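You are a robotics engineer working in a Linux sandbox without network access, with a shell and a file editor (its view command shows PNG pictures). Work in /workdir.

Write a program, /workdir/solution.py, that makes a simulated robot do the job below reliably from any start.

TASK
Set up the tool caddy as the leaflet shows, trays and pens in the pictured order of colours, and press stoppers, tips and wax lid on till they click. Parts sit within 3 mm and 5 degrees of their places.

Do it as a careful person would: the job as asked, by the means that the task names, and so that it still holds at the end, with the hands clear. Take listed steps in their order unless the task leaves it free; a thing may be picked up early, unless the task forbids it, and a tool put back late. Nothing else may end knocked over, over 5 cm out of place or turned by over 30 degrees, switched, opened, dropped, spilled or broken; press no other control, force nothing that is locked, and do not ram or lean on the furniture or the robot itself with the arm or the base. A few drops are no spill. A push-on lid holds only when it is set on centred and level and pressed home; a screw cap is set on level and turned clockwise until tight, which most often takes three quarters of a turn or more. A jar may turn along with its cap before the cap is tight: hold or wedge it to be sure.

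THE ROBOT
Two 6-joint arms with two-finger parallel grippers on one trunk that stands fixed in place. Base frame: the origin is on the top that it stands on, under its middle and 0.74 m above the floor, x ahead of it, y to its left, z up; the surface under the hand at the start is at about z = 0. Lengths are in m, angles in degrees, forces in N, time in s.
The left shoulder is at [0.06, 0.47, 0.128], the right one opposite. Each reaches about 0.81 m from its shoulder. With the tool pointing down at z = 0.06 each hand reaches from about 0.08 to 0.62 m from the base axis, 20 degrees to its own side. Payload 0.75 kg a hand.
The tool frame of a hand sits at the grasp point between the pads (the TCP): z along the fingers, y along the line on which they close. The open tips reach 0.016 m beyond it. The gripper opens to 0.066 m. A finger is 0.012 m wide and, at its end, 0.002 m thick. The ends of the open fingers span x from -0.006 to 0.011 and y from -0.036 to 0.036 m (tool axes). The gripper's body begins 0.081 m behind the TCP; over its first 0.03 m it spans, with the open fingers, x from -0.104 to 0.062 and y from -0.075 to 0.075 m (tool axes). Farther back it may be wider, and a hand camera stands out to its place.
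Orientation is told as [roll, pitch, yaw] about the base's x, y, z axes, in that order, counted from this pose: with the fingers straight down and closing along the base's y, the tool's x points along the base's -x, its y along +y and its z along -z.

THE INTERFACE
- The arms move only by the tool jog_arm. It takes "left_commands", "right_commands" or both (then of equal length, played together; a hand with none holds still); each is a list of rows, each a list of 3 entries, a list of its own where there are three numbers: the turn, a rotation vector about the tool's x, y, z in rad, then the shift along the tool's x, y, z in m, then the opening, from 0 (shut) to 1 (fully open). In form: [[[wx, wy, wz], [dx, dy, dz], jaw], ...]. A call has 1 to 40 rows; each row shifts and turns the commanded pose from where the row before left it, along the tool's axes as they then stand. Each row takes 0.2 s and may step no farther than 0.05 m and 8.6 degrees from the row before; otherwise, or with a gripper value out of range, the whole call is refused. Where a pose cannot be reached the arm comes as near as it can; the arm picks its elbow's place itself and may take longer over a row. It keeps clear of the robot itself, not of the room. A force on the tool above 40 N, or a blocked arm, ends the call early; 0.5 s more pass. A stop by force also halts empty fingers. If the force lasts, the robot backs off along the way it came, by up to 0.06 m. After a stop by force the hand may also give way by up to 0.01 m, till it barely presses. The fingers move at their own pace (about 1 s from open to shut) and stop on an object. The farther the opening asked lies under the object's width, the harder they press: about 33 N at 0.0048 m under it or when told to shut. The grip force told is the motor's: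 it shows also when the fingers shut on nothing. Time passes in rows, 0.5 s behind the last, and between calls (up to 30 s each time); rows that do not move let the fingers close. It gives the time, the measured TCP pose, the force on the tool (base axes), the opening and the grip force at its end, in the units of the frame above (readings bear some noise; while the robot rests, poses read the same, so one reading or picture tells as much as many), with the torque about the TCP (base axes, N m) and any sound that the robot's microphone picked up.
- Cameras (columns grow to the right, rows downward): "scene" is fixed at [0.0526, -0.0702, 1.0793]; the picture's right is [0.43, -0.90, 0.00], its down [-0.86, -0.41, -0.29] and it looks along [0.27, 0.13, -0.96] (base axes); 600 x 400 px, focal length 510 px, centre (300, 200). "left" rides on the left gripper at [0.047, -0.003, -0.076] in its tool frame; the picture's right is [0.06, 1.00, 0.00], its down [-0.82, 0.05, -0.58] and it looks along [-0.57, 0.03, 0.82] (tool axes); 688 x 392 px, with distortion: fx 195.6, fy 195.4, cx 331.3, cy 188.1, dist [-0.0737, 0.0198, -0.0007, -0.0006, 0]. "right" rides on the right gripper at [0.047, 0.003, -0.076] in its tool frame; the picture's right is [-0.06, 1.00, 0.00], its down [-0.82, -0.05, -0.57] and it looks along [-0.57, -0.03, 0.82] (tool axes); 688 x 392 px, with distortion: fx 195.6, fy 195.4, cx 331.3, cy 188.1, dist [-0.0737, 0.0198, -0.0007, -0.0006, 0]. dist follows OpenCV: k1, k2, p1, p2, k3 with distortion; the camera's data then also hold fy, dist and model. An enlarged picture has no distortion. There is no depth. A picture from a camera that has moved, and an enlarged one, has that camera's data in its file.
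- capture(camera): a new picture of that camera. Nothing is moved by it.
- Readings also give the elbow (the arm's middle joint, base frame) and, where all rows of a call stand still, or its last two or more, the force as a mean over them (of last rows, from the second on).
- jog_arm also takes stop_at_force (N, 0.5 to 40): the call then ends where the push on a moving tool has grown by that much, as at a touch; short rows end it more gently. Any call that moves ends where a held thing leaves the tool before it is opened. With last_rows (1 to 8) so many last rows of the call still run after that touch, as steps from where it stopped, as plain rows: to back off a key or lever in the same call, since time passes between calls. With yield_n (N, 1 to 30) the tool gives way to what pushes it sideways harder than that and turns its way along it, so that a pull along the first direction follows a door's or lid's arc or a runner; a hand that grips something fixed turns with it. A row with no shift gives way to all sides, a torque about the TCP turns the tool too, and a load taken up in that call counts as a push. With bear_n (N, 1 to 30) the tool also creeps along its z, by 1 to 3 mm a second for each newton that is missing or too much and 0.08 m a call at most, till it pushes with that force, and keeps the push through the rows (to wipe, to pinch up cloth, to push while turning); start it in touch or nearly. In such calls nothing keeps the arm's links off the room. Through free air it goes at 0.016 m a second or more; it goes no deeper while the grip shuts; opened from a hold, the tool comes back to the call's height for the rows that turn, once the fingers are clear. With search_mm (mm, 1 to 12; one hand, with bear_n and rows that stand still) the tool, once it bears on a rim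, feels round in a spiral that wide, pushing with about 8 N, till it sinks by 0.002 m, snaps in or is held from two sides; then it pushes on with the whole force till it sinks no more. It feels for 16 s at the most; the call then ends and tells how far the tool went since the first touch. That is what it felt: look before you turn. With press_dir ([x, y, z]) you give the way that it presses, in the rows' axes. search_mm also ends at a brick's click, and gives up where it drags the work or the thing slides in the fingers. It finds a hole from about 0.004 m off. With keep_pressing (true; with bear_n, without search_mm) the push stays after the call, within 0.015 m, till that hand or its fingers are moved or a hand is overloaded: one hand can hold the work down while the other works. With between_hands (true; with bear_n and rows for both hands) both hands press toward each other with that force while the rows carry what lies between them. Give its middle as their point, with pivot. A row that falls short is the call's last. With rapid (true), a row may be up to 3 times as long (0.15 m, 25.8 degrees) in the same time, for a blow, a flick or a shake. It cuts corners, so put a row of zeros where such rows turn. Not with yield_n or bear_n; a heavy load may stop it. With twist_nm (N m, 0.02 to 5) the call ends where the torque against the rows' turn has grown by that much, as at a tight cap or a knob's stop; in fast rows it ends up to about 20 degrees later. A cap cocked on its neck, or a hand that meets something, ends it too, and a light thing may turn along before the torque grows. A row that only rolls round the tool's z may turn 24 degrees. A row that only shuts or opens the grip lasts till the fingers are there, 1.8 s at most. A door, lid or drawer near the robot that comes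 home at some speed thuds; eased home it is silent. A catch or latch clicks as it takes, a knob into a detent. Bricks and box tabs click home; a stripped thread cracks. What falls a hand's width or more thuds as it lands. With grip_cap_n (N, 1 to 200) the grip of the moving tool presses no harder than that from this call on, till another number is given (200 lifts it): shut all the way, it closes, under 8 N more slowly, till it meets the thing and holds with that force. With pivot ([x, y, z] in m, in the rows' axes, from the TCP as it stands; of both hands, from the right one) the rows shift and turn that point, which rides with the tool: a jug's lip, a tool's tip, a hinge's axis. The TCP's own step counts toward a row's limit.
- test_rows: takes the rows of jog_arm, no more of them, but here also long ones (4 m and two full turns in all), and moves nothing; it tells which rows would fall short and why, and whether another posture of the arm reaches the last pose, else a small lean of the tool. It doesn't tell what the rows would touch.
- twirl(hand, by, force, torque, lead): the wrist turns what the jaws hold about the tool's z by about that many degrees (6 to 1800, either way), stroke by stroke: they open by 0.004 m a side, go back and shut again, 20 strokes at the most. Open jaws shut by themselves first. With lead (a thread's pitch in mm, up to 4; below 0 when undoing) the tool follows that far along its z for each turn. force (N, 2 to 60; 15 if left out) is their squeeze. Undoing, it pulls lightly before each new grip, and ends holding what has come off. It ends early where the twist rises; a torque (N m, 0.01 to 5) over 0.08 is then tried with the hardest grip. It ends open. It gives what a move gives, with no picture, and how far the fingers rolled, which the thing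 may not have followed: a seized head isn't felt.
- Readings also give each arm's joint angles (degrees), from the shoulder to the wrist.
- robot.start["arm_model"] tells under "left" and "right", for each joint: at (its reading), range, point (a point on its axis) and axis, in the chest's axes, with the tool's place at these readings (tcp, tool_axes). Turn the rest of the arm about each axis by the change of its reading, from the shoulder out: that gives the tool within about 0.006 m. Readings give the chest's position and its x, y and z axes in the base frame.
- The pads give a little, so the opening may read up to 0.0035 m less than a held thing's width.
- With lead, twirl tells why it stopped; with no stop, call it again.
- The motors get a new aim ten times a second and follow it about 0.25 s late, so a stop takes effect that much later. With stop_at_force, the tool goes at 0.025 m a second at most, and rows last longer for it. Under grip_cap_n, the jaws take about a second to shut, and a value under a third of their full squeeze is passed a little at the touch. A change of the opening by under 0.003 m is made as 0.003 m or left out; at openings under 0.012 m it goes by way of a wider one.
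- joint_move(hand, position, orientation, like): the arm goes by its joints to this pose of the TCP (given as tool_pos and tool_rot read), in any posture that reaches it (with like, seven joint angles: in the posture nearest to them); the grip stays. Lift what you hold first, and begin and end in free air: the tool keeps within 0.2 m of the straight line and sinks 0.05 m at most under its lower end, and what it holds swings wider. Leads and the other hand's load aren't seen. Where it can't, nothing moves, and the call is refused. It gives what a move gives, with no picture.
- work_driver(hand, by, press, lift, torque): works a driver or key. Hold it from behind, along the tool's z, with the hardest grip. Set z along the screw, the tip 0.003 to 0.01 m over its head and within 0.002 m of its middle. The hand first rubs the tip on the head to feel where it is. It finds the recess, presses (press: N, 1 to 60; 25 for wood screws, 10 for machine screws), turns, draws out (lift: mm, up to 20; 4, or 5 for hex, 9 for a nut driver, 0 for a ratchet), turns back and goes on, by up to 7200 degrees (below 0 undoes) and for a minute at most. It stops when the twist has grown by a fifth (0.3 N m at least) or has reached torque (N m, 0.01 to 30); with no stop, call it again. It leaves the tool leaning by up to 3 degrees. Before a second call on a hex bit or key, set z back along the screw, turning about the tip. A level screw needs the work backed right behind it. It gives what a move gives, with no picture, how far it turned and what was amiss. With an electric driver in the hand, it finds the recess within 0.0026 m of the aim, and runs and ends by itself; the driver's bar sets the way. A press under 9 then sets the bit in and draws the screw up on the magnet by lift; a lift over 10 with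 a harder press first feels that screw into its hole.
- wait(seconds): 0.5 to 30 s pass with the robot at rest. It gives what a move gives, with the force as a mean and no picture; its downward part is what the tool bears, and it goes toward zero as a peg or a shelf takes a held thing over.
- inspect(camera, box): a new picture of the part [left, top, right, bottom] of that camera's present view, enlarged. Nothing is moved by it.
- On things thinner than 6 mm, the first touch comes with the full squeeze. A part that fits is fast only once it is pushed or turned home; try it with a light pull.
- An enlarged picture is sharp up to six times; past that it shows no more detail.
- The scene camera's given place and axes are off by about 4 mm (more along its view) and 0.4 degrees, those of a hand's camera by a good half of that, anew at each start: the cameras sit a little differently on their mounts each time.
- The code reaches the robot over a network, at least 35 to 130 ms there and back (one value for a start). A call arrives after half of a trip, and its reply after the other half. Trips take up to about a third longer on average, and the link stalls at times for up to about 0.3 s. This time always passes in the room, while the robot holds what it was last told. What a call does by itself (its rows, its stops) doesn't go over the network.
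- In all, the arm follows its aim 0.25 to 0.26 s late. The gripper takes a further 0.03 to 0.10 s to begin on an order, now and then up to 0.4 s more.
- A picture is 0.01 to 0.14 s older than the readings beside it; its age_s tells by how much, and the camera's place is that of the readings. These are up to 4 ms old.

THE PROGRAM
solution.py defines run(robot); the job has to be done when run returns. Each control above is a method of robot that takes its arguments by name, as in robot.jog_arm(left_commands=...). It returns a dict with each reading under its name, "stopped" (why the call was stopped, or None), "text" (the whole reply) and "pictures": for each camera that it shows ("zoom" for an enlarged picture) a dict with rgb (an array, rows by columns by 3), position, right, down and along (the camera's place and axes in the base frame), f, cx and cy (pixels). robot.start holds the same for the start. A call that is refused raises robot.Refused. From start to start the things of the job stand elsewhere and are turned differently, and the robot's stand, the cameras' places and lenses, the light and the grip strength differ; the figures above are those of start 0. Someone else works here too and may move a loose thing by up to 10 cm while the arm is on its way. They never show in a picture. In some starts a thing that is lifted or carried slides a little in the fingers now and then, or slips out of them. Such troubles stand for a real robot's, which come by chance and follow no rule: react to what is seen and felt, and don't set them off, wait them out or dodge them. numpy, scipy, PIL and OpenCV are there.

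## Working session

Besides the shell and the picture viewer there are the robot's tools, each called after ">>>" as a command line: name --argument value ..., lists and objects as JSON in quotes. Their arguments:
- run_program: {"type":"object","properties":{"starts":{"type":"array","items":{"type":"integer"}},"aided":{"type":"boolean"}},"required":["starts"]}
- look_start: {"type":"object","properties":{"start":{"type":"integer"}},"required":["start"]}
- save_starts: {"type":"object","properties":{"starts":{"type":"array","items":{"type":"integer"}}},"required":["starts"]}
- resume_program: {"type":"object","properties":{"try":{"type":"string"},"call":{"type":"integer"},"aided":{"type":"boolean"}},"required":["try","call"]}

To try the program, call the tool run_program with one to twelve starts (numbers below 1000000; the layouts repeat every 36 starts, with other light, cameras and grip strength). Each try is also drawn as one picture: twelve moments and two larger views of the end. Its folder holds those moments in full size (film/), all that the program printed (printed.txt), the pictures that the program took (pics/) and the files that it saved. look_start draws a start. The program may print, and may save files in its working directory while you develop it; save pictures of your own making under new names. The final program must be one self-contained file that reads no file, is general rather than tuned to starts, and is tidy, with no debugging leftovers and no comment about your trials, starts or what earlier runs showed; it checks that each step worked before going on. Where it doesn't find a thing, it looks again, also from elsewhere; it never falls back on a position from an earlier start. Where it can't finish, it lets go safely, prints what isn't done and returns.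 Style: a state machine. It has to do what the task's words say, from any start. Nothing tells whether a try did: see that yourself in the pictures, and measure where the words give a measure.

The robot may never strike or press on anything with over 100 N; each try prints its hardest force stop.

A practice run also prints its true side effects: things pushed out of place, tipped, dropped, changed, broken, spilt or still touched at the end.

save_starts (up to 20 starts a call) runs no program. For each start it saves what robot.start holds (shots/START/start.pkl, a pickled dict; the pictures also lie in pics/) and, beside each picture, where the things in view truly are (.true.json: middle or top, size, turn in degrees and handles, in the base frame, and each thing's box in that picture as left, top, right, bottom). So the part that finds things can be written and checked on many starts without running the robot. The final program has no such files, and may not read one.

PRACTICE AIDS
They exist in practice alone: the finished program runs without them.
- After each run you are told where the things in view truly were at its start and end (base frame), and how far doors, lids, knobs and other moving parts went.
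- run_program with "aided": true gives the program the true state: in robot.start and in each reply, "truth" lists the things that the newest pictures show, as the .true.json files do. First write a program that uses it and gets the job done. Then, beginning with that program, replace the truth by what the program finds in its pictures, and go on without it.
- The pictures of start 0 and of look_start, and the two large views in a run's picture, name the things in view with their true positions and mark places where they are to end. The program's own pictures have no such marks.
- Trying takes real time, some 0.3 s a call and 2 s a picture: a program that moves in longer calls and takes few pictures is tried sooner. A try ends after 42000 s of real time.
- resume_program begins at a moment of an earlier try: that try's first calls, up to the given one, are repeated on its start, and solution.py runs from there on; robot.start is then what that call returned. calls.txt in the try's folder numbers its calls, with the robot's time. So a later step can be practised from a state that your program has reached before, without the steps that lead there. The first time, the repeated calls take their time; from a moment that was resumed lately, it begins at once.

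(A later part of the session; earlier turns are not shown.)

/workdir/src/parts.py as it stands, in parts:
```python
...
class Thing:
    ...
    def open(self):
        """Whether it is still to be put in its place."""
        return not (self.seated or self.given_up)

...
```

```bash
cd /workdir && wc -l solution.py src/*.py && cat src/look.py
```

```text
  2610 solution.py
   240 src/arm.py
   348 src/fit.py
   154 src/geom.py
   441 src/job.py
   300 src/look.py
   215 src/parts.py
   226 src/plan.py
   417 src/sight.py
    38 src/tracing.py
   299 src/world.py
  5288 total
from plan import *

# ------------------------------------------------------------ looking about

SWEEP = [(0.2, 0.06), (0.27, 0.25), (0.38, 0.43), (0.45, 0.61)]
LANES = [(0.33, -0.25), (0.52, -0.42), (0.17, -0.12), (0.42, -0.33)]
FAIR_FIT, GOOD_FIT = 0.52, 0.62
GOOD_MERIT, SURE_MERIT = 1.55, 1.87


class Lookout:
    """Takes the hand cameras where they can see, and keeps the world up to date."""

    def __init__(self, world):
        self.world, self.arms = world, world.arms
        self.calibration = Calibration(self.arms)
        self.sweeps, self.refuted = 0, []

    def sweep(self):
        """Pictures of the whole table from high above; each sweep stands a little elsewhere."""
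        views, lanes = [], LANES[self.sweeps % len(LANES)]
        self.sweeps += 1
        for arm, y in zip(self.arms, np.add(lanes, self.world.middle)):
            for eye, target in SWEEP:
                q = arm.solve(arm.aimed([eye, y, 0.39], [target, y, 0], X))
                if self.world.reach(arm, q, None if arm.thing else FULL_OPENING):
                    views += [arm.zoom([left, 0, left + 260, 148]) for left in (20, 214, 408)]
            if arm.grey is None:
                arm.grey = table_grey([v for v in views if v.arm is arm])
        return views

    def watch(self, target, distance, tilts, skip=(), facing=None, used=None, arms=None):
        """Takes a camera to where it sees the target, and gives that arm.

        It prefers a short way, a view against facing, and one unlike those in used, to which it is added.
        """
        options = []
        for arm in arms or [a for a in self.arms if a.thing] or self.arms:
            found, roomy = self.world.vantages(arm, target, distance, tilts, skip, 0.07)
            for q, way in found:
                cost = np.abs(q - arm.q) @ [0.4, 0.3, 0.3, 0.1, 0.1, 0.06] + 0.3 * strain(arm, arm.tool(q))
                cost += sum(max(0, way @ other - 0.9) * 20 for other in used or ())
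                options.append((cost if facing is None else cost - 4 * way @ facing, arm, q, way, roomy))
        for _, arm, q, way, roomy in sorted(options, key=lambda o: o[0]):
            if roomy(q) and self.world.reach(arm, q):
                if used is not None:
                    used.append(way)
                return arm
        raise Setback("no camera can get a view there")

    # The caddy

    def rough_caddies(self, views):
        """Where each arm's views of a sweep show the caddy, the surest first."""
        found = [caddy_guess([v for v in views if v.arm is arm], (0.05, -0.5), (0.65, 0.6)) for arm in self.arms]
        found = [T for score, T in sorted(found, key=lambda f: -f[0]) if score > 0.45]
        if not found:
            raise Setback("the caddy is not in sight")
        return found

    def calibrate(self, arm, distances, lowest, count):
        """Looks at the caddy from postures that differ as much as they can, and learns the arm's errors."""
        world, calibration = self.world, self.calibration
        options = []
        for distance in distances:
            found, roomy = world.vantages(arm, apply(world.caddy, [0, 0, 0.04]), distance, (0, 15, 30, 45), (), lowest)
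            options += [q for q, _ in found]
        known = [q for a, q, *_ in calibration.sightings if a is arm]
        chosen = []
        while options and len(chosen) < count:
            apart = (np.array(options)[:, None] - (known + chosen or [arm.q])) * [2, 2, 1, 1, 1, 0.5]
            q = options.pop(int(np.argmax(np.linalg.norm(apart, axis=2).min(1))))
            if roomy(q):
                chosen.append(q)
        for q in sorted(chosen, key=lambda q: q[5] * (1 if arm.q[5] < 0 else -1)):
            if not world.reach(arm, q):
                continue
            view = arm.look(apply(world.caddy, CADDY.corners * [1.25, 1.35, 1]))
            mask = cover(view, [block_corners(b) for b in world.fixtures()[-1:]]) | finger_mask(view)
            fit = fit_caddy(view, CADDY.group, world.caddy, 0.02, mask) if calibration.places else Fit(world.caddy)
            if fit.score < 0.8:
                fit = best_fit([fit, seek_caddy(view, CADDY.group, world.caddy, mask)])
            trace_fit("calibrate", view, fit, world.caddy)
            if fit.score > 0.75:
                if not calibration.places or calibration.moved(view, fit):
                    calibration.begin(fit.T)
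                calibration.add(view, fit)
                world.caddy = calibration.caddy

    def calibrated(self, least):
        return all(sum(s[0] is arm for s in self.calibration.sightings) >= least for arm in self.arms)

    def caddy_in(self, view, doubt, others=()):
        """Takes the caddy's pose from a close view, as the arm's present posture has it; tells whether it is there."""
        world = self.world
        guess, blockers = Calibration.standing(world.caddy), view.held + list(others)
        prior = spread([doubt, doubt, 0.0008], [0.25, 0.25, doubt * 500])
        fit = fit_pose([view], world.assembly(), guess, prior, doubt + 0.002, blockers, [finger_mask(view)])
        trace_fit("caddy", view, fit, world.caddy)
        if fit.score > GOOD_FIT:
            world.put_caddy(fit.T)
        return fit.score > GOOD_FIT

    def find_caddy(self):
        """Looks for the caddy round where it last stood."""
        world, used = self.world, []
        for distance in (0.34, 0.4, 0.28):
            arm = self.watch(apply(world.caddy, [0, 0, 0.04]), distance, (0, 15, 30), world.things, used=used)
            view = arm.look(world.caddy[:3, 3] + level(circle(0.24, count=8), 0))
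            mask = finger_mask(view) | cover(view, [apply(T, shape.vertices) for shape, T in view.held], 4)
            fit = fit_caddy(view, world.assembly(), world.caddy, 0.012, mask)
            if fit.score < 0.8:
                fit = best_fit([fit, seek_caddy(view, world.assembly(), world.caddy, mask)])
            trace_fit("find caddy", view, fit, world.caddy)
            if fit.score > GOOD_FIT:
                world.put_caddy(Calibration.standing(fit.T))
                return
        raise Setback("the caddy is not in sight")

    # The leaflet

    def find_leaflet(self, views):
        """Finds the leaflet, and the wall behind it, in the views of a sweep."""
        world = self.world
        for view in views:
            view.pose = view.arm.camera(view.q)
        T, score = find_leaflet([v for v in views if v.pose[0, 3] > 0.3])
        trace("leaflet", score, T[:3, 3] * 1000)
        if score < 0.4:
            raise Setback("the leaflet is not in sight")
        world.leaflet = T
        behind = apply(T, SHEET[1] * Y)[0]
        world.wall = find_wall(views, [world.screen(v) for v in views], behind, world.middle) or behind + 0.03

    def read_orders(self):
        """The colours of the trays and of the pens as the leaflet shows them, from left to right."""
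        leaflet, used = self.world.leaflet, []
        row = apply(leaflet, on_sheet([(40, 200), (385, 200), (385, 297), (40, 297)]))
        best = {TRAY: (None, 0.0), PEN: (None, 0.0)}
        for _ in range(5):
            arm = self.watch(row.mean(0), 0.3, (15, 30, 45, 60), facing=leaflet[:3, 2], used=used)
            view = arm.look(row)
            for kind, drawn in ((TRAY, TRAYS_DRAWN), (PEN, PENS_DRAWN)):
                best[kind] = max(best[kind], read_order(view, leaflet, kind, drawn), key=lambda o: o[1])
            trace("orders", view.number, *best.values())
            if all(sure > 0.8 for _, sure in best.values()):
                break
        if any(sure < 0.2 for _, sure in best.values()):
            raise Setback("the leaflet's colours can't be read")
        return best[TRAY][0], best[PEN][0]

    # The parts

    def find_parts(self, views, least=GOOD_MERIT):
        """Notes where the views of a sweep show the parts whose places aren't known."""
        world = self.world
        missing = [t for t in world.things if t.T is None]
        for kind, colour in sorted(dict.fromkeys((t.kind, t.colour) for t in missing), key=lambda k: k[1] == "white"):
            masks = [world.screen(v) for v in views]
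            for rests in (kind.rests[:1], kind.rests):
                things = [t for t in missing if (t.kind, t.colour) == (kind, colour) and t.T is None]
                fits = [f for v, mask in zip(views, masks) if things for f in sightings(v, kind, colour, mask, rests)]
                for fit in fits:
                    fit.middle = apply(fit.T, kind.middle)
                    fit.merit -= 0.2 * sum(k is kind and np.linalg.norm(fit.middle - m) < 0.02 for k, m in self.refuted)
                for fit in sorted(fits, key=lambda f: -f.merit):
                    taken = any(t.kind is kind and t.T is not None and np.linalg.norm(fit.middle - t.middle) < 0.02
                                for t in world.things)
                    if things and fit.merit > least and world.in_area(fit.middle) and not taken:
                        trace("found", kind.name, colour, fit.merit, fit.middle * 1000)
                        world.put(things.pop(0), fit.T)

    def examine(self, thing):
        """Takes close looks at a loose part till its pose is plain; if it has gone, wider ones round its place."""
        world, kind = self.world, thing.kind
        size, misses, used = np.linalg.norm(kind.half), 0, []
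        for _ in range(6):
            distance, within = (0.3, 0.16) if misses else (0.15 + size, 0.02)
            middle = thing.middle
            arm = self.watch(middle + 0.012 * Z, distance, (0, 15, 30), [thing], used=used)
            view = arm.look(middle + level(circle(size + within, count=8), 0))
            mask = world.screen(view, [thing])
            fits = sightings(view, kind, thing.colour, mask, kind.rests, middle, within)
            stayed = judged(view, kind, fit_resting(view, kind, thing.T, 0.003, mask), 0.7, mask)
            fit = max(fits + [stayed] * (stayed.score > 0.75), key=lambda f: f.merit, default=None)
            trace("examine", thing.name, view.number, *[f"{f.merit:.2f}/{f.lead:.2f}" for f in fits + [stayed]])
            if fit and fit.merit > GOOD_MERIT:
                trace_fit("examine " + thing.name, view, fit, thing.T)
                same_way_up = abs(fit.T[2, 2] - thing.T[2, 2]) < 0.5
                world.put(thing, fit.T)
                if not misses and same_way_up and fit.lead > 0.04 and fit.score > (0.8, 0.72)[len(used) > 2]:
                    return True
                misses = 0
            else:
                misses += 1
                if misses > 2:
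                    break
        self.refuted.append((kind, thing.middle))
        thing.T = None
        return False

    def lying(self, arm, thing):
        """Fits a part that lies under the open hand."""
        view = arm.look(thing.corners(0.008))
        fit = fit_resting(view, thing.kind, thing.T, 0.003, finger_mask(view), self.world.bodies([thing]), 0.0008)
        trace_fit("lying " + thing.name, view, fit, thing.T)
        return fit

    def held(self, arm, doubt=0.0003):
        """Measures the hold on a part, which is known to within doubt unless it has slid; tells whether it was seen."""
        kind = arm.thing.kind
        view = arm.look(apply(arm.tool() @ arm.hold, kind.corners + 0.004 * np.sign(kind.corners - kind.middle)))
        tool, pads = arm.tool(view.q), inv(arm.hold) @ pose(None, FINGER_END)
        fingers = [(finger_shapes(view.opening + 0.003), tool)]

        def fit_from(turned, shift, turn, slide=0.0, change=np.eye(4)):
            guess = tool @ arm.hold @ pads @ pose(ry(turned * RAD)) @ inv(pads) @ change
            prior = spread([shift, min(shift, 0.001), shift], [min(turn, 2), turn, min(turn, 2)], inv(change) @ pads)
            found = fit_pose([view], kind.group, guess, freed(prior, 4 * turn * (kind is TIP)),
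                             min(0.003, 0.001 + shift), fingers, slide=slide)
            # A pen's marbling gives false edges, so its colour has to bear the fit out.
            found.merit = found.score + (colour_match(view, arm.thing, found.T) if kind is PEN else 0)
            return found

        fit = fit_from(0, doubt, 1500 * doubt)
        trace_fit("held " + arm.thing.name, view, fit, tool @ arm.hold)
        for enough, turns, slides in ((0.85, (0, -12, 12, -25, 25), (0, 0.008)),
                                      (0.72, range(-70, 71, 10), (0.006, 0.016))):
            if fit.score < enough:
                tries = [fit_from(turned, 0.004, 6, slide) for turned in turns for slide in slides]
                tries.append(fit_from(0, 0.002, 2, 0.0, pose(None, 0.005 * Z)))
                tries += [fit_from(0, 0.004, 6, 0.006, twin) for twin in kind.twins if kind is PEN]
                best = max(tries, key=lambda f: f.merit)
                if best.merit > fit.merit + 0.12:
                    fit = best
                    trace_fit("slid " + arm.thing.name, view, best, tool @ arm.hold)
        if fit.score > FAIR_FIT:
            arm.hold = inv(tool) @ fit.T
        return fit.score > FAIR_FIT

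    def host_in(self, view, host):
        """The pose of the part that a held part goes on; as it was last seen, where the held one hides it."""
        prior = spread([0.0006, 0.0006, 0.00002], [1.5, 1.5, 0.1] if host.kind is PEN else 0.6)
        blockers = self.world.bodies([host]) + view.held
        fit = fit_pose([view], host.kind.group, host.T, prior, 0.003, blockers, [finger_mask(view)])
        trace_fit("host " + host.name, view, fit, host.T)
        if sum(map(len, fit.traces)) < 30:
            return host.T
        if fit.score < FAIR_FIT:
            raise Setback(f"the {host.name} isn't as it should be")
        return fit.T

    def seated_in(self, view, thing):
        """Fits a part at its place on the caddy."""
        aside = 0.002 if thing.kind is TIP else 0.001
        prior = freed(spread([aside, aside, 0.002], 2.5), 10 * (thing.kind is TIP))
        guesses = [thing.T @ pose(rz(turn * RAD)) for turn in ((0, -15, 15) if thing.kind is TIP else (0,))]
        blockers, masks = self.world.bodies([thing]), [finger_mask(view)]
        fit = best_fit(fit_pose([view], thing.kind.group, T, prior, 0.003, blockers, masks) for T in guesses)
        trace_fit("seated " + thing.name, view, fit, thing.kind.nearest(self.world.place_of(thing), fit.T))
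        return fit

    def in_place(self, thing):
        """The best fit of a part at its place, from up to three sides."""
        best, used, tilts = Fit(thing.T), [], (30, 45) if thing.kind is TIP else (45, 60)
        while len(used) < 3 and best.score < 0.8:
            arm = self.watch(thing.middle + 0.02 * Z, 0.16, tilts, [thing], used=used)
            view = arm.look(thing.corners(0.025))
            before = self.world.caddy
            self.caddy_in(view, 0.002, [] if thing.seated else [(thing.kind.shape, thing.T)])
            change = self.world.caddy @ inv(before)
            best.T, thing.T = change @ best.T, thing.T if thing.seated else change @ thing.T
            best = best_fit([best, self.seated_in(view, thing)])
        return best

    def blade(self, tip):
        """How far a seated tip's blade is turned from where it was thought to be, as seen from straight above."""
        arm = self.watch(tip.middle + 0.012 * Z, 0.125, (0, 10, 20, 30), [tip], facing=10 * Z)
        view = arm.look(tip.corners(0.002))
        fit = self.seated_in(view, tip)
        if fit.score < FAIR_FIT:
            raise Setback("its blade can't be made out")
        return blade_turn(view, shifted(tip.T, (apply(fit.T, tip.kind.middle) - tip.middle) * [1, 1, 0]))

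    def doubtful(self):
        """The seated parts that two views of the whole caddy don't bear out."""
        world, used = self.world, []
        left = [t for t in world.things if t.seated]
        for _ in range(2):
            middle, front = apply(world.caddy, [0, 0, 0.06]), -world.caddy[:3, 1]
            arm = self.watch(middle, 0.28, (30, 45), world.things, facing=front, used=used)
            view = arm.look(np.vstack([apply(world.caddy, CADDY.corners)] + [t.corners() for t in left]))
            if not self.caddy_in(view, 0.003):
                self.find_caddy()
                continue
            fits = [(t, self.seated_in(view, t)) for t in left]
            left = [t for t, fit in fits if fit.score < 0.8 or gap(fit.T, t.T)[0] > 0.003]
            if not left:
                break
        return left
```

```bash
cd /workdir && cat src/job.py
```

```text
from look import *

# ------------------------------------------------------------------ the job

MOST_SETBACKS, MOST_TRIES, MOST_TAMPS = 8, 3, 3
PUSHES = (5, 10, 15, 20, 25)
HARD_PUSHES = PUSHES + (29, 33, 37)
OVER_SEAT = 0.025


class Job:
    """The state machine: each state does one step, checks it, and gives the next state."""

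    def __init__(self, robot):
        self.arms = [Arm(robot, "left"), Arm(robot, "right")]
        self.world = World(self.arms)
        self.lookout = Lookout(self.world)
        self.views = self.thing = self.grasp = self.target = None
        self.to_seat, self.seat_error = False, np.eye(4)
        self.tries = self.clicks = self.setbacks = self.reviews = 0

    @property
    def arm(self):
        return self.grasp.arm

    def clicked(self):
        """Whether the part has clicked since it was picked up; it may do so only as the fingers let go."""
        return self.thing.kind.catch > 0 and sum(arm.clicks for arm in self.arms) > self.clicks

    # Getting ready

    def start(self):
        for arm in self.arms:
            arm.reset(arm.parking)
        return self.survey

    def survey(self):
        self.views = self.lookout.sweep()
        self.world.caddy = self.lookout.rough_caddies(self.views)[0]
        self.world.middle = self.world.caddy[1, 3]
        return self.calibrate

    def calibrate(self):
        for arm in self.arms[::-1]:
            self.lookout.calibrate(arm, (0.36, 0.42), 0.29, 4)
        if not self.lookout.calibrated(2):
            raise Setback("the caddy can't be made out")
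        self.lookout.find_leaflet(self.views)
        self.world.margin = TRAVEL_MARGIN
        for arm in self.arms:
            self.lookout.calibrate(arm, (0.22, 0.3), 0.12, 4)
        if not self.lookout.calibrated(5):
            raise Setback("the caddy can't be made out")
        self.lookout.find_leaflet(self.views)
        trace("zeros", *[a.zeros / RAD for a in self.arms], "caddy", self.world.caddy[:2, 3] * 1000)
        return self.read_leaflet

    def read_leaflet(self):
        tray_colours, pen_colours = self.lookout.read_orders()
        trays = [Thing(TRAY, colour, seat) for colour, seat in zip(tray_colours, TRAY_SEATS)]
        pens = [Thing(PEN, colour, seat) for colour, seat in zip(pen_colours, PEN_SEATS)]
        pot = Thing(POT, "wax", POT_SEAT)
        self.world.things = (trays + [Thing(STOPPER, "yellow", STOPPER_SEAT, tray) for tray in trays]
                             + [pot, Thing(LID, "red", LID_SEAT, pot)]
                             + pens + [Thing(TIP, "white", TIP_SEAT, pen) for pen in pens])
        self.lookout.find_parts(self.views, SURE_MERIT)
        caddies = self.lookout.rough_caddies(self.views)
        while self.lookout.sweeps < 3 and any(t.T is None for t in self.world.things):
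            views = self.lookout.sweep()
            self.lookout.find_parts(views, SURE_MERIT)
            self.views += views
        self.lookout.find_parts(self.views)
        self.world.map_clutter(self.views, caddies)
        self.views = None
        return self.choose

    # Taking a part

    def choose(self):
        """Takes the parts in the leaflet's order; one that the pens would wall in is moved aside before them."""
        for thing in self.world.things:
            thing.given_up |= bool(thing.host and thing.host.given_up)
        left = [t for t in self.world.things if t.open]
        self.thing = left[0] if left else None
        if not left:
            self.reviews += 1
            return self.review if self.reviews < 4 else self.finish
        if self.thing.kind in (PEN, TIP):
            unmoved = (t for t in left[1:] if t.T is not None and not t.moves)
            self.thing = next((t for t in unmoved if Planner(self.world, t).walled_in()), self.thing)
        return self.locate

    def locate(self):
        return self.plan if self.thing.T is not None and self.lookout.examine(self.thing) else self.search

    def search(self):
        self.lookout.find_caddy()
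        self.lookout.find_parts(self.lookout.sweep())
        raise Setback("it was not where it was thought to be")

    def plan(self):
        planner = Planner(self.world, self.thing)
        self.grasp, self.target, self.to_seat = planner.choose(planner.picks())
        self.thing.tried.append((self.arm, (self.thing.T @ self.grasp.G)[:3, :3]))
        trace("plan", self.arm.name, self.to_seat, self.grasp.width * 1000, (self.thing.T @ self.grasp.G)[2, :3], (self.target @ self.grasp.G)[2, :3])
        return self.pick

    def take(self):
        """Closes the hand on the part."""
        thing, grasp, arm = self.thing, self.grasp, self.arm
        self.world.travel(arm, shifted(thing.T @ grasp.G, grasp.way), grasp.width + grasp.spare)
        fit = self.lookout.lying(arm, thing)
        if fit.score < GOOD_FIT or gap(fit.T, thing.T)[0] > 0.006:
            raise Setback("it has moved")
        roll = offset_of(thing.T, fit.T)[5] * (thing.kind is TIP)
        tool = fit.T @ pose(rz(-roll)) @ grasp.G
        thing.T = fit.T
        arm.move(shifted(tool, 0.012 * unit(grasp.way)))
        arm.settle(tool, FINGER_END, 0.0009)
        arm.grip(max(0.0, grasp.width - 0.012))
        trace("width", arm.width * 1000, arm.reply[arm.name + "_grip_force"])
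        if not self.gripping():
            raise Setback("the fingers didn't close on it")
        aside = apply(inv(arm.tool()) @ tool, FINGER_END)[1]
        arm.thing, arm.hold = thing, shifted(inv(arm.tool()) @ thing.T, -aside * Y)
        return tool

    def present_grasp(self):
        return Grasp(self.arm, inv(self.arm.hold), self.grasp.width, measured=True)

    def gripping(self):
        return -0.005 < self.arm.width - self.grasp.width < 0.002

    def pick(self):
        self.clicks = sum(arm.clicks for arm in self.arms)
        self.arm.move(shifted(self.take(), self.grasp.way))
        self.tries = self.thing.tamps = 0
        if not self.lookout.held(self.arm, doubt=0.001):
            raise Setback("it doesn't sit in the hand as it should")
        return self.carry if self.to_seat else self.set_down

    def set_down(self):
        arm, thing = self.arm, self.thing
        planner = Planner(self.world, thing)
        way = planner.approach(self.grasp, self.target, LET_GO, planner.now)
        self.world.travel(arm, shifted(self.target, HOVER * Z if way is None else way) @ inv(arm.hold))
        self.lookout.held(arm)
        tool = self.target @ inv(arm.hold)
        arm.settle(shifted(tool, 0.004 * Z), FINGER_END, 0.0015)
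        arm.move(tool, free=False)
        self.let_go(HOVER * Z if way is None else way)
        thing.T = thing.kind.resting(thing.kind.levelled(thing.T[:3, :3]), thing.middle)
        thing.moves, thing.tried = thing.moves + 1, []
        if thing.moves > 4:
            raise Setback("moving it doesn't bring it nearer to its place")
        return self.review if self.tries >= MOST_TRIES else self.choose

    def let_go(self, way):
        arm = self.arm
        self.thing.T = arm.tool() @ arm.hold
        arm.grip(self.grasp.width + LET_GO)
        arm.thing = None
        arm.move(shifted(arm.tool(), way))

    # Putting it in its place

    def aim(self):
        """The part's pose in its seat, in the turn that is nearest to the planned one."""
        self.target = self.thing.kind.nearest(self.world.place_of(self.thing) @ self.seat_error, self.target)
        return self.target

    def over_seat(self):
        return shifted(self.aim(), (self.thing.kind.sink + OVER_SEAT) * Z) @ inv(self.arm.hold)

    def carry(self):
        self.seat_error = np.eye(4)
        self.world.travel(self.arm, self.over_seat())
        return self.align

    def align(self):
        """Measures the hold and the seat from just above it."""
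        arm, thing, world, lookout = self.arm, self.thing, self.world, self.lookout
        if not lookout.held(arm):
            raise Setback("it doesn't sit in the hand as it should")
        turned = gap(arm.tool(), self.over_seat())[1] > 6 * RAD
        if turned or not Planner(world, thing).enters(self.present_grasp(), self.aim()):
            return self.replan
        seen = lookout.caddy_in(arm.look(apply(world.caddy, CADDY.corners)), 0.003)
        view = arm.look(apply(self.aim(), level(circle(0.045, count=8), thing.kind.sink)))
        if not lookout.caddy_in(view, 0.001) and not seen:
            before = world.caddy
            lookout.find_caddy()
            self.tries += 1
            if gap(before, world.caddy)[0] > 0.003 or self.tries < 2:
                return self.replan
            raise Setback("its seat can't be seen")
        if thing.host:
            self.seat_error = inv(world.place_of(thing)) @ lookout.host_in(view, thing.host) @ thing.seat
        return self.insert

    def miss(self):
        """Where the held part's foot is against its seat, in the seat's axes."""
        miss = offset_of(self.target, self.arm.tool() @ self.arm.hold)
        trace("miss", miss[:3] * 1000, miss[3:] / RAD, "force", self.arm.force)
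        return miss

    def insert(self):
        arm, kind = self.arm, self.thing.kind
        self.target = shifted(self.aim(), 0.0008 * (self.tries > 1) * unit(np.r_[self.world.random.normal(size=2), 0]))
        first, *rest = [T @ inv(arm.hold) for T in entry(kind, self.target, inv(arm.hold))]
        arm.move(shifted(first, 0.004 * Z))
        arm.settle(first, arm.hold[:3, 3], kind.slack)
        for tool in rest:
            arm.move(tool, step=0.003, free=False)
            trace_call(self.miss())
        return self.press

    def push(self, force):
        """Pushes the held part on along its seat's axis; gives how far it still has to go."""
        axis = self.target[:3, 2]
        self.arm.bear(shifted(self.target, (self.miss()[2] - 0.0015) * axis) @ inv(self.arm.hold),
                      self.arm.hold[:3, 3], -force * axis)
        return self.miss()[2]

    def drive_home(self, forces):
        """Pushes harder and harder till the part clicks or the fingers slide; false if it stands on the seat's rim."""
        arm, thing, kind = self.arm, self.thing, self.thing.kind
        entered = True
        for force in forces:
            if self.clicked():
                break
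            left = self.push(force)
            entered = thing.seated or left < kind.sink - min(force, 15) * 0.0001
            if force >= 10 and (not entered or left < kind.catch - 0.0032 or np.linalg.norm(arm.force) > 33):
                break
        arm.ease()
        return entered

    def lodged(self):
        """Whether a part that hasn't clicked is seen so far in its seat that it stays there by itself."""
        seen, miss = self.lookout.held(self.arm), self.miss()
        return (seen and -0.004 < miss[2] < min(self.thing.kind.sink - 0.0005, 0.011)
                and np.linalg.norm(miss[:2]) < 0.007 and np.linalg.norm(miss[3:5]) < 20 * RAD)

    def press(self):
        kind = self.thing.kind
        if kind.catch:
            entered = self.drive_home(PUSHES)
            stays = self.clicked() or entered and self.lodged()
        else:
            stays = self.push(4) < (0.006 if kind is PEN else 0.003)
            self.arm.ease()
        if not stays:
            return self.withdraw
        self.let_go((kind.sink + 0.03) * Z)
        return self.check

    def withdraw(self):
        """Lifts the part for a new try; a tip, which may stick on its nib, too little to draw the pen out."""
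        arm, kind = self.arm, self.thing.kind
        left = self.miss()[2]
        self.lookout.held(arm)
        heights = max(left, self.miss()[2]), kind.sink + (0.008 if kind is TIP else OVER_SEAT)
        if np.linalg.norm(self.miss()[3:5]) < 20 * RAD:
            arm.move(*(shifted(self.target, height * Z) @ inv(arm.hold) for height in heights))
        else:
            arm.move(shifted(arm.tool(), (kind.sink + OVER_SEAT - left) * Z))
        self.tries += 1
        if self.tries > MOST_TRIES:
            raise Setback("it doesn't go home")
        return self.align

    def tamp(self):
        """Presses a part that is lodged in its seat home with the fingers' ends, which can't slide on it."""
        thing = self.thing
        thing.tamps += 1
        picks = Planner(self.world, thing).picks(thing.kind.tamps)
        self.take_again(g for down in (-0.96, -0.85) for _, g in picks if g.G[2, 2] < down)
        self.arm.hold = shifted(self.arm.hold, -TAMP_GAP * Z)
        self.target = thing.kind.nearest(self.world.place_of(thing), thing.T)
        self.drive_home(HARD_PUSHES)
        self.let_go(self.grasp.way)
        return self.check

    def take_again(self, options):
        """Closes the hand on a part in its seat with the first of these grasps."""
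        self.grasp = next(options, None)
        if self.grasp is None:
            raise Setback("no hand can get at it in its seat")
        self.take()

    def check(self):
        """Looks at a part that was let go in its seat; one that sits amiss is set in anew."""
        thing, kind, world = self.thing, self.thing.kind, self.world
        thing.clicked = self.clicked()
        proud, seat = kind.catch * thing.loose, world.place_of(thing)
        if kind.catch:
            thing.T = seat @ pose(rz(heading((inv(seat) @ thing.T)[:3, 0])), proud * Z)
        fit = self.lookout.in_place(thing)
        seat = world.place_of(thing)
        miss = offset_of(kind.nearest(seat, fit.T), fit.T)
        thing.T, thing.seated = fit.T, False
        if fit.score < GOOD_FIT:
            thing.clicked = False
            raise Setback("it is not in its seat")
        amiss = miss[2] > (0.008 if kind is PEN else 0.0035 + proud / 2) or np.linalg.norm(miss[3:5]) > 5 * RAD
        if amiss and not thing.clicked and (kind is not TIP or thing.tamps >= MOST_TAMPS):
            thing.setbacks += 1
            return self.plan if thing.setbacks < MOST_SETBACKS else self.recover
        thing.seated = True
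        aside = np.clip((inv(seat) @ fit.T)[:2, 3], -0.0005, 0.0005)
        thing.T = seat @ pose(rz(miss[5] if kind is TIP else 0), np.r_[aside, proud])
        if thing.loose and thing.tamps < MOST_TAMPS:
            return self.tamp
        return self.check_blade if kind is TIP else self.choose

    def check_blade(self):
        thing = self.thing
        thing.T = thing.T @ pose(rz(self.lookout.blade(thing)))
        thing.askew = offset_of(thing.kind.nearest(self.world.place_of(thing), thing.T), thing.T)[5]
        trace("askew", thing.askew / RAD)
        return self.turn if abs(thing.askew) > 2.2 * RAD and thing.turns < 4 else self.choose

    def turn(self):
        """Takes a seated tip again and turns it, with its pen, till its blade lies as the leaflet shows."""
        thing = self.thing
        thing.turns += 1
        self.take_again(g for _, g in Planner(self.world, thing).picks() if abs(g.G[2, 1]) < 0.5)
        self.arm.move(self.arm.tool() @ self.arm.hold @ pose(rz(-thing.askew)) @ inv(self.arm.hold), rows=5, free=False)
        self.let_go(self.grasp.way)
        return self.check

    def review(self):
        """Looks over the whole caddy; what isn't in its place is done again, and once also what was given up."""
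        for thing in (t for t in self.world.things if t.given_up and self.reviews == 1):
            thing.given_up, thing.setbacks, thing.moves = False, MOST_SETBACKS - 4, 0
        for thing in self.lookout.doubtful():
            if self.lookout.in_place(thing).score < GOOD_FIT:
                thing.seated = thing.clicked = False
        return self.choose if any(t.open for t in self.world.things) else self.finish

    # After a setback

    def replan(self):
        """Finds a new way for the part that the hand holds: to its seat, or after many tries to the table."""
        arm, thing = self.arm, self.thing
        may_seat = self.lookout.held(arm) and self.tries < MOST_TRIES and thing.open
        thing.T = arm.tool() @ arm.hold
        planner = Planner(self.world, thing)
        self.grasp, self.target, self.to_seat = planner.choose([(0.0, self.present_grasp())], may_seat)
        return self.carry if self.to_seat else self.set_down

    def recover(self):
        """Frees the arms, and goes on with what the hand holds or by looking again."""
        thing, world = self.thing, self.world
        for arm in self.arms:
            if arm.thing and (thing.seated or self.clicked()):
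                return self.release
            if arm.thing and not self.gripping():
                thing.T = thing.kind.resting(thing.kind.rests[0][0], apply(arm.tool(), FINGER_END))
                arm.thing = None
            if not arm.thing and arm.width < 0.05 and arm.astray | (arm.reply[arm.name + "_grip_force"] > 5):
                arm.aim = arm.q.copy() if arm.astray else arm.aim
                arm.grip(arm.width + 0.012)
                arm.astray = True
            if arm.astray:
                arm.regain()
        if thing is None:
            return self.finish if self.setbacks > 3 else self.review if world.things else self.start
        self.tries += 1
        thing.given_up = thing.setbacks >= MOST_SETBACKS and not thing.seated
        if self.grasp and self.arm.thing:
            return self.replan if self.tries <= MOST_TRIES + 2 else self.lay_down
        if thing.open and thing.setbacks > 2:
            world.postpone(thing)
        return self.check if thing.seated else self.choose

    def release(self):
        """Lets go of a part that is in its seat, though the move was cut short."""
        arm = self.arm
        if arm.astray:
            arm.aim, arm.push, arm.astray = arm.q.copy(), 0.0, False
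            arm.move(self.aim() @ inv(arm.hold), step=0.003)
        self.let_go((self.thing.kind.sink + 0.03) * Z)
        arm.reset(arm.q)
        return self.check

    def setback(self, why):
        """Counts a setback against the part in hand, or against the job as a whole."""
        counted = self.thing or self
        counted.setbacks += 1
        print(f"{self.thing.name if self.thing else 'job'}: {why}")
        if counted.setbacks < MOST_SETBACKS + 3:
            return self.recover
        return self.abandon if counted.setbacks < MOST_SETBACKS + 6 and self.thing else None

    def lay_down(self):
        """Takes the part over bare table just as the hand holds it, lowers it and lets go."""
        arm, thing, world = self.arm, self.thing, self.world
        thing.T = arm.tool() @ arm.hold
        steps = [(T[:3, 3] - thing.middle) * [1, 1, 0] for T in Planner(world, thing).spots(UPRIGHT, 30)]
        for step in sorted(steps, key=np.linalg.norm):
            if world.reach(arm, arm.solve(shifted(arm.tool(), step))):
                break
        arm.move(world.lowest(arm))
        self.let_go(HOVER * Z)
        R = thing.T[:3, :3]
        thing.T = thing.kind.resting(R if R[2, 2] > 0.995 else thing.kind.levelled(R), thing.middle)
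        return self.choose

    def abandon(self):
        """Gives the part up."""
        self.thing.given_up = True
        for arm in self.arms:
            if arm.astray:
                arm.regain()
        return self.lay_down if self.grasp and self.arm.thing else self.choose

    def finish(self):
        self.thing = None
        for arm in self.arms:
            self.world.park(arm)
        return None

    def report(self):
        left = [t.name for t in self.world.things if not t.seated or t.loose or abs(t.askew) > 5 * RAD]
        if not self.world.things:
            print("Nothing is done.")
        else:
            print("Not done: " + ", ".join(left) if left else "The caddy is set up.")


def run(robot):
    job = Job(robot)
    state = job.start
    while state:
        try:
            state = state()
        except Exception as why:
            state = job.setback(why)
    job.report()
```

```bash
cd /workdir && ls runs | tail -30; ls runs/$(ls runs | tail -1); cat t58.py; cat mont.py
```

```text
065_start4467
066_start4504
066_start4541
066_start4578
066_start4615
066_start4652
066_start4689
066_start4726
066_start4763
066_start4800
066_start4837
066_start4874
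066_start4911
067_start4874
068_start3801
069_start3801
069_start4874
070_start3320
071_start4948
071_start4985
071_start5022
071_start5059
071_start5096
071_start5133
071_start5170
071_start5207
071_start5244
071_start5281
071_start5318
071_start5355
calls.txt
film
film.png
pics
printed.txt
solution.py
from off import *
import look as LK, sight
mode=sys.argv[1]; real=sight.colour_match
W=float(mode); LK.colour_match=lambda *a: W*real(*a)
scratch(); tracing.ON['print']=False
rng=np.random.default_rng(0); cases=[]
for d in sorted(glob.glob('/workdir/runs/058_*')):
    for f in sorted(glob.glob(d+'/states/*_align.pkl')):
        job,_,_,n=load(f)
        if job.thing.kind is PEN: cases.append((job,view_of('58:'+d[-4:],n+1,job),d[-4:]+job.thing.colour,None))
fs=sorted((int(f.split('/')[-1].split('_')[0]) for f in glob.glob('/workdir/runs/071_start5170/pics/*_zoom.png')))
for k in (137,139):
    job=state('58:3320',460,'align'); assert job.thing.colour=='teal' and job.arm.name=='right'
    job.arm.hold=pose(ry(135*RAD),FINGER_END-0.0015*Z+[0,0.0015,0])@pose(None,[0.002,0,-0.048])
    cases.append((job,pic_view('071_start5170',fs[k-1],job,'right',0.013),f'fail{k}',10))
err=lambda A,B: max(np.linalg.norm(apply(A,[0,0,z])-apply(B,[0,0,z])) for z in (0,0.104))*1000
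E={0:[],1:[],2:[]}; ov=[]
for job,v,name,more in cases:
    arm=job.arm; ref=arm.hold.copy(); arm.look=lambda *a,v=v: v
    ov.append(real(v,job.thing,arm.tool(v.q)@ref)); out=[]
    for lvl in [0,1,2]+[1]*(more or 0):
        s=[0,0.0015,0.005][lvl]; pads=inv(ref)@pose(None,FINGER_END)
        arm.hold=ref@pads@pose(ry(rng.normal()*s*1500*RAD),rng.normal(size=3)*[s,0.0003*(lvl>0),s])@inv(pads)
        job.lookout.held(arm,doubt=0.001 if lvl else 0.0003); e=err(arm.hold,ref); out.append(round(e,1))
        if not more: E[lvl].append(e)
    if more: print(name,out,round(ov[-1],2))
print('overlap',np.percentile(ov,[0,10,50,100]).round(2))
for k,e in E.items(): print(W,k,len(e),np.percentile(e,[50,75,90,100]).round(1),(np.array(e)>8).sum())
import pickle,numpy as np,cv2,sys
def load(i): return pickle.load(open(f'shots/{i}/start.pkl','rb'))
if __name__=='__main__':
  for k in range(4):
    ims=[load(i)['pictures']['scene']['rgb'] for i in range(9*k,9*k+9)]
    m=np.vstack([np.hstack(ims[3*r:3*r+3]) for r in range(3)])
    cv2.imwrite(f'v/m{k}.png',m[...,::-1])
```

```bash
cd /workdir && ls runs/071_start4948/film; python -c "
from PIL import Image
import glob
for f in sorted(glob.glob('runs/071_start4948/film/*')): print(f, Image.open(f).size)
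"; cat off.py; cat pv.py
```

```text
00_0s.png
01_27s.png
02_73s.png
03_104s.png
04_188s.png
05_240s.png
06_330s.png
07_409s.png
08_566s.png
09_697s.png
10_909s.png
11_996s.png
runs/071_start4948/film/00_0s.png (640, 400)
runs/071_start4948/film/01_27s.png (640, 400)
runs/071_start4948/film/02_73s.png (640, 400)
runs/071_start4948/film/03_104s.png (640, 400)
runs/071_start4948/film/04_188s.png (640, 400)
runs/071_start4948/film/05_240s.png (640, 400)
runs/071_start4948/film/06_330s.png (640, 400)
runs/071_start4948/film/07_409s.png (640, 400)
runs/071_start4948/film/08_566s.png (640, 400)
runs/071_start4948/film/09_697s.png (640, 400)
runs/071_start4948/film/10_909s.png (640, 400)
runs/071_start4948/film/11_996s.png (640, 400)
"""offline replay helpers"""
from devrun import *
from dev import sheet
def rundir(r):
    a=str(r).split(':'); return sorted(glob.glob(f'/workdir/runs/{int(a[0]):03d}_start{a[1] if len(a)>1 else "*"}'))[0]
def state(r,call,name='*'): return load(sorted(glob.glob(f'{rundir(r)}/states/{call:04d}_{name}.pk*'))[0])[0]
def view_of(r,n,job):
    d=pickle.load(open(f'{rundir(r)}/views/{n:03d}.pkl','rb')); a=[a for a in job.arms if a.name==d['arm']][0]
    v=View(dict(rgb=cv2.imdecode(d['png'],1),f=d['f'],cx=d['centre'][0]+.5,cy=d['centre'][1]+.5),a.camera(d['q'])); v.arm,v.q,v.opening,v.number=a,d['q'],d['opening'],n; v.held=[(a.thing.kind.shape,a.tool(v.q)@a.hold)] if a.thing else []; return v
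def scratch():
    import shutil; shutil.rmtree('/workdir/runs/000_start0',ignore_errors=True); os.makedirs('/workdir/runs/000_start0'); os.chdir('/workdir/runs/000_start0'); tracing.ON['print']=True; tracing.log=print
def pic_view(d,n,job,armname,opening=0.02):
    j=json.load(open(f'/workdir/runs/{d}/pics/{n:03d}_zoom.json')); j['rgb']=cv2.imread(f'/workdir/runs/{d}/pics/{n:03d}_zoom.png')[...,::-1]
    a=[a for a in job.arms if a.name==armname][0]; q=a.chain.solve(camera_of(j)@inv(a.drawn_mount))
    v=View(j,a.camera(q)); v.arm,v.q,v.opening,v.number,v.held=a,q,opening,n,[]; return v
# pv.py RUN:start k...: the k-th zoom pictures of a try of the built program
import sys
from off import *
files=sorted(glob.glob(rundir(sys.argv[1])+'/pics/*_zoom.png'),key=lambda s:int(s.split('/')[-1].split('_')[0]))
ims=[]
for n in sys.argv[2:]:
    im=cv2.convertScaleAbs(cv2.imread(files[int(n)-1])[...,::-1],alpha=1.3); cv2.putText(im,n,(4,16),0,0.55,(255,255,0),1); ims.append(im)
sheet(ims,'v/a.png',2 if len(ims)<5 else 3,620 if len(ims)<5 else 470)
```

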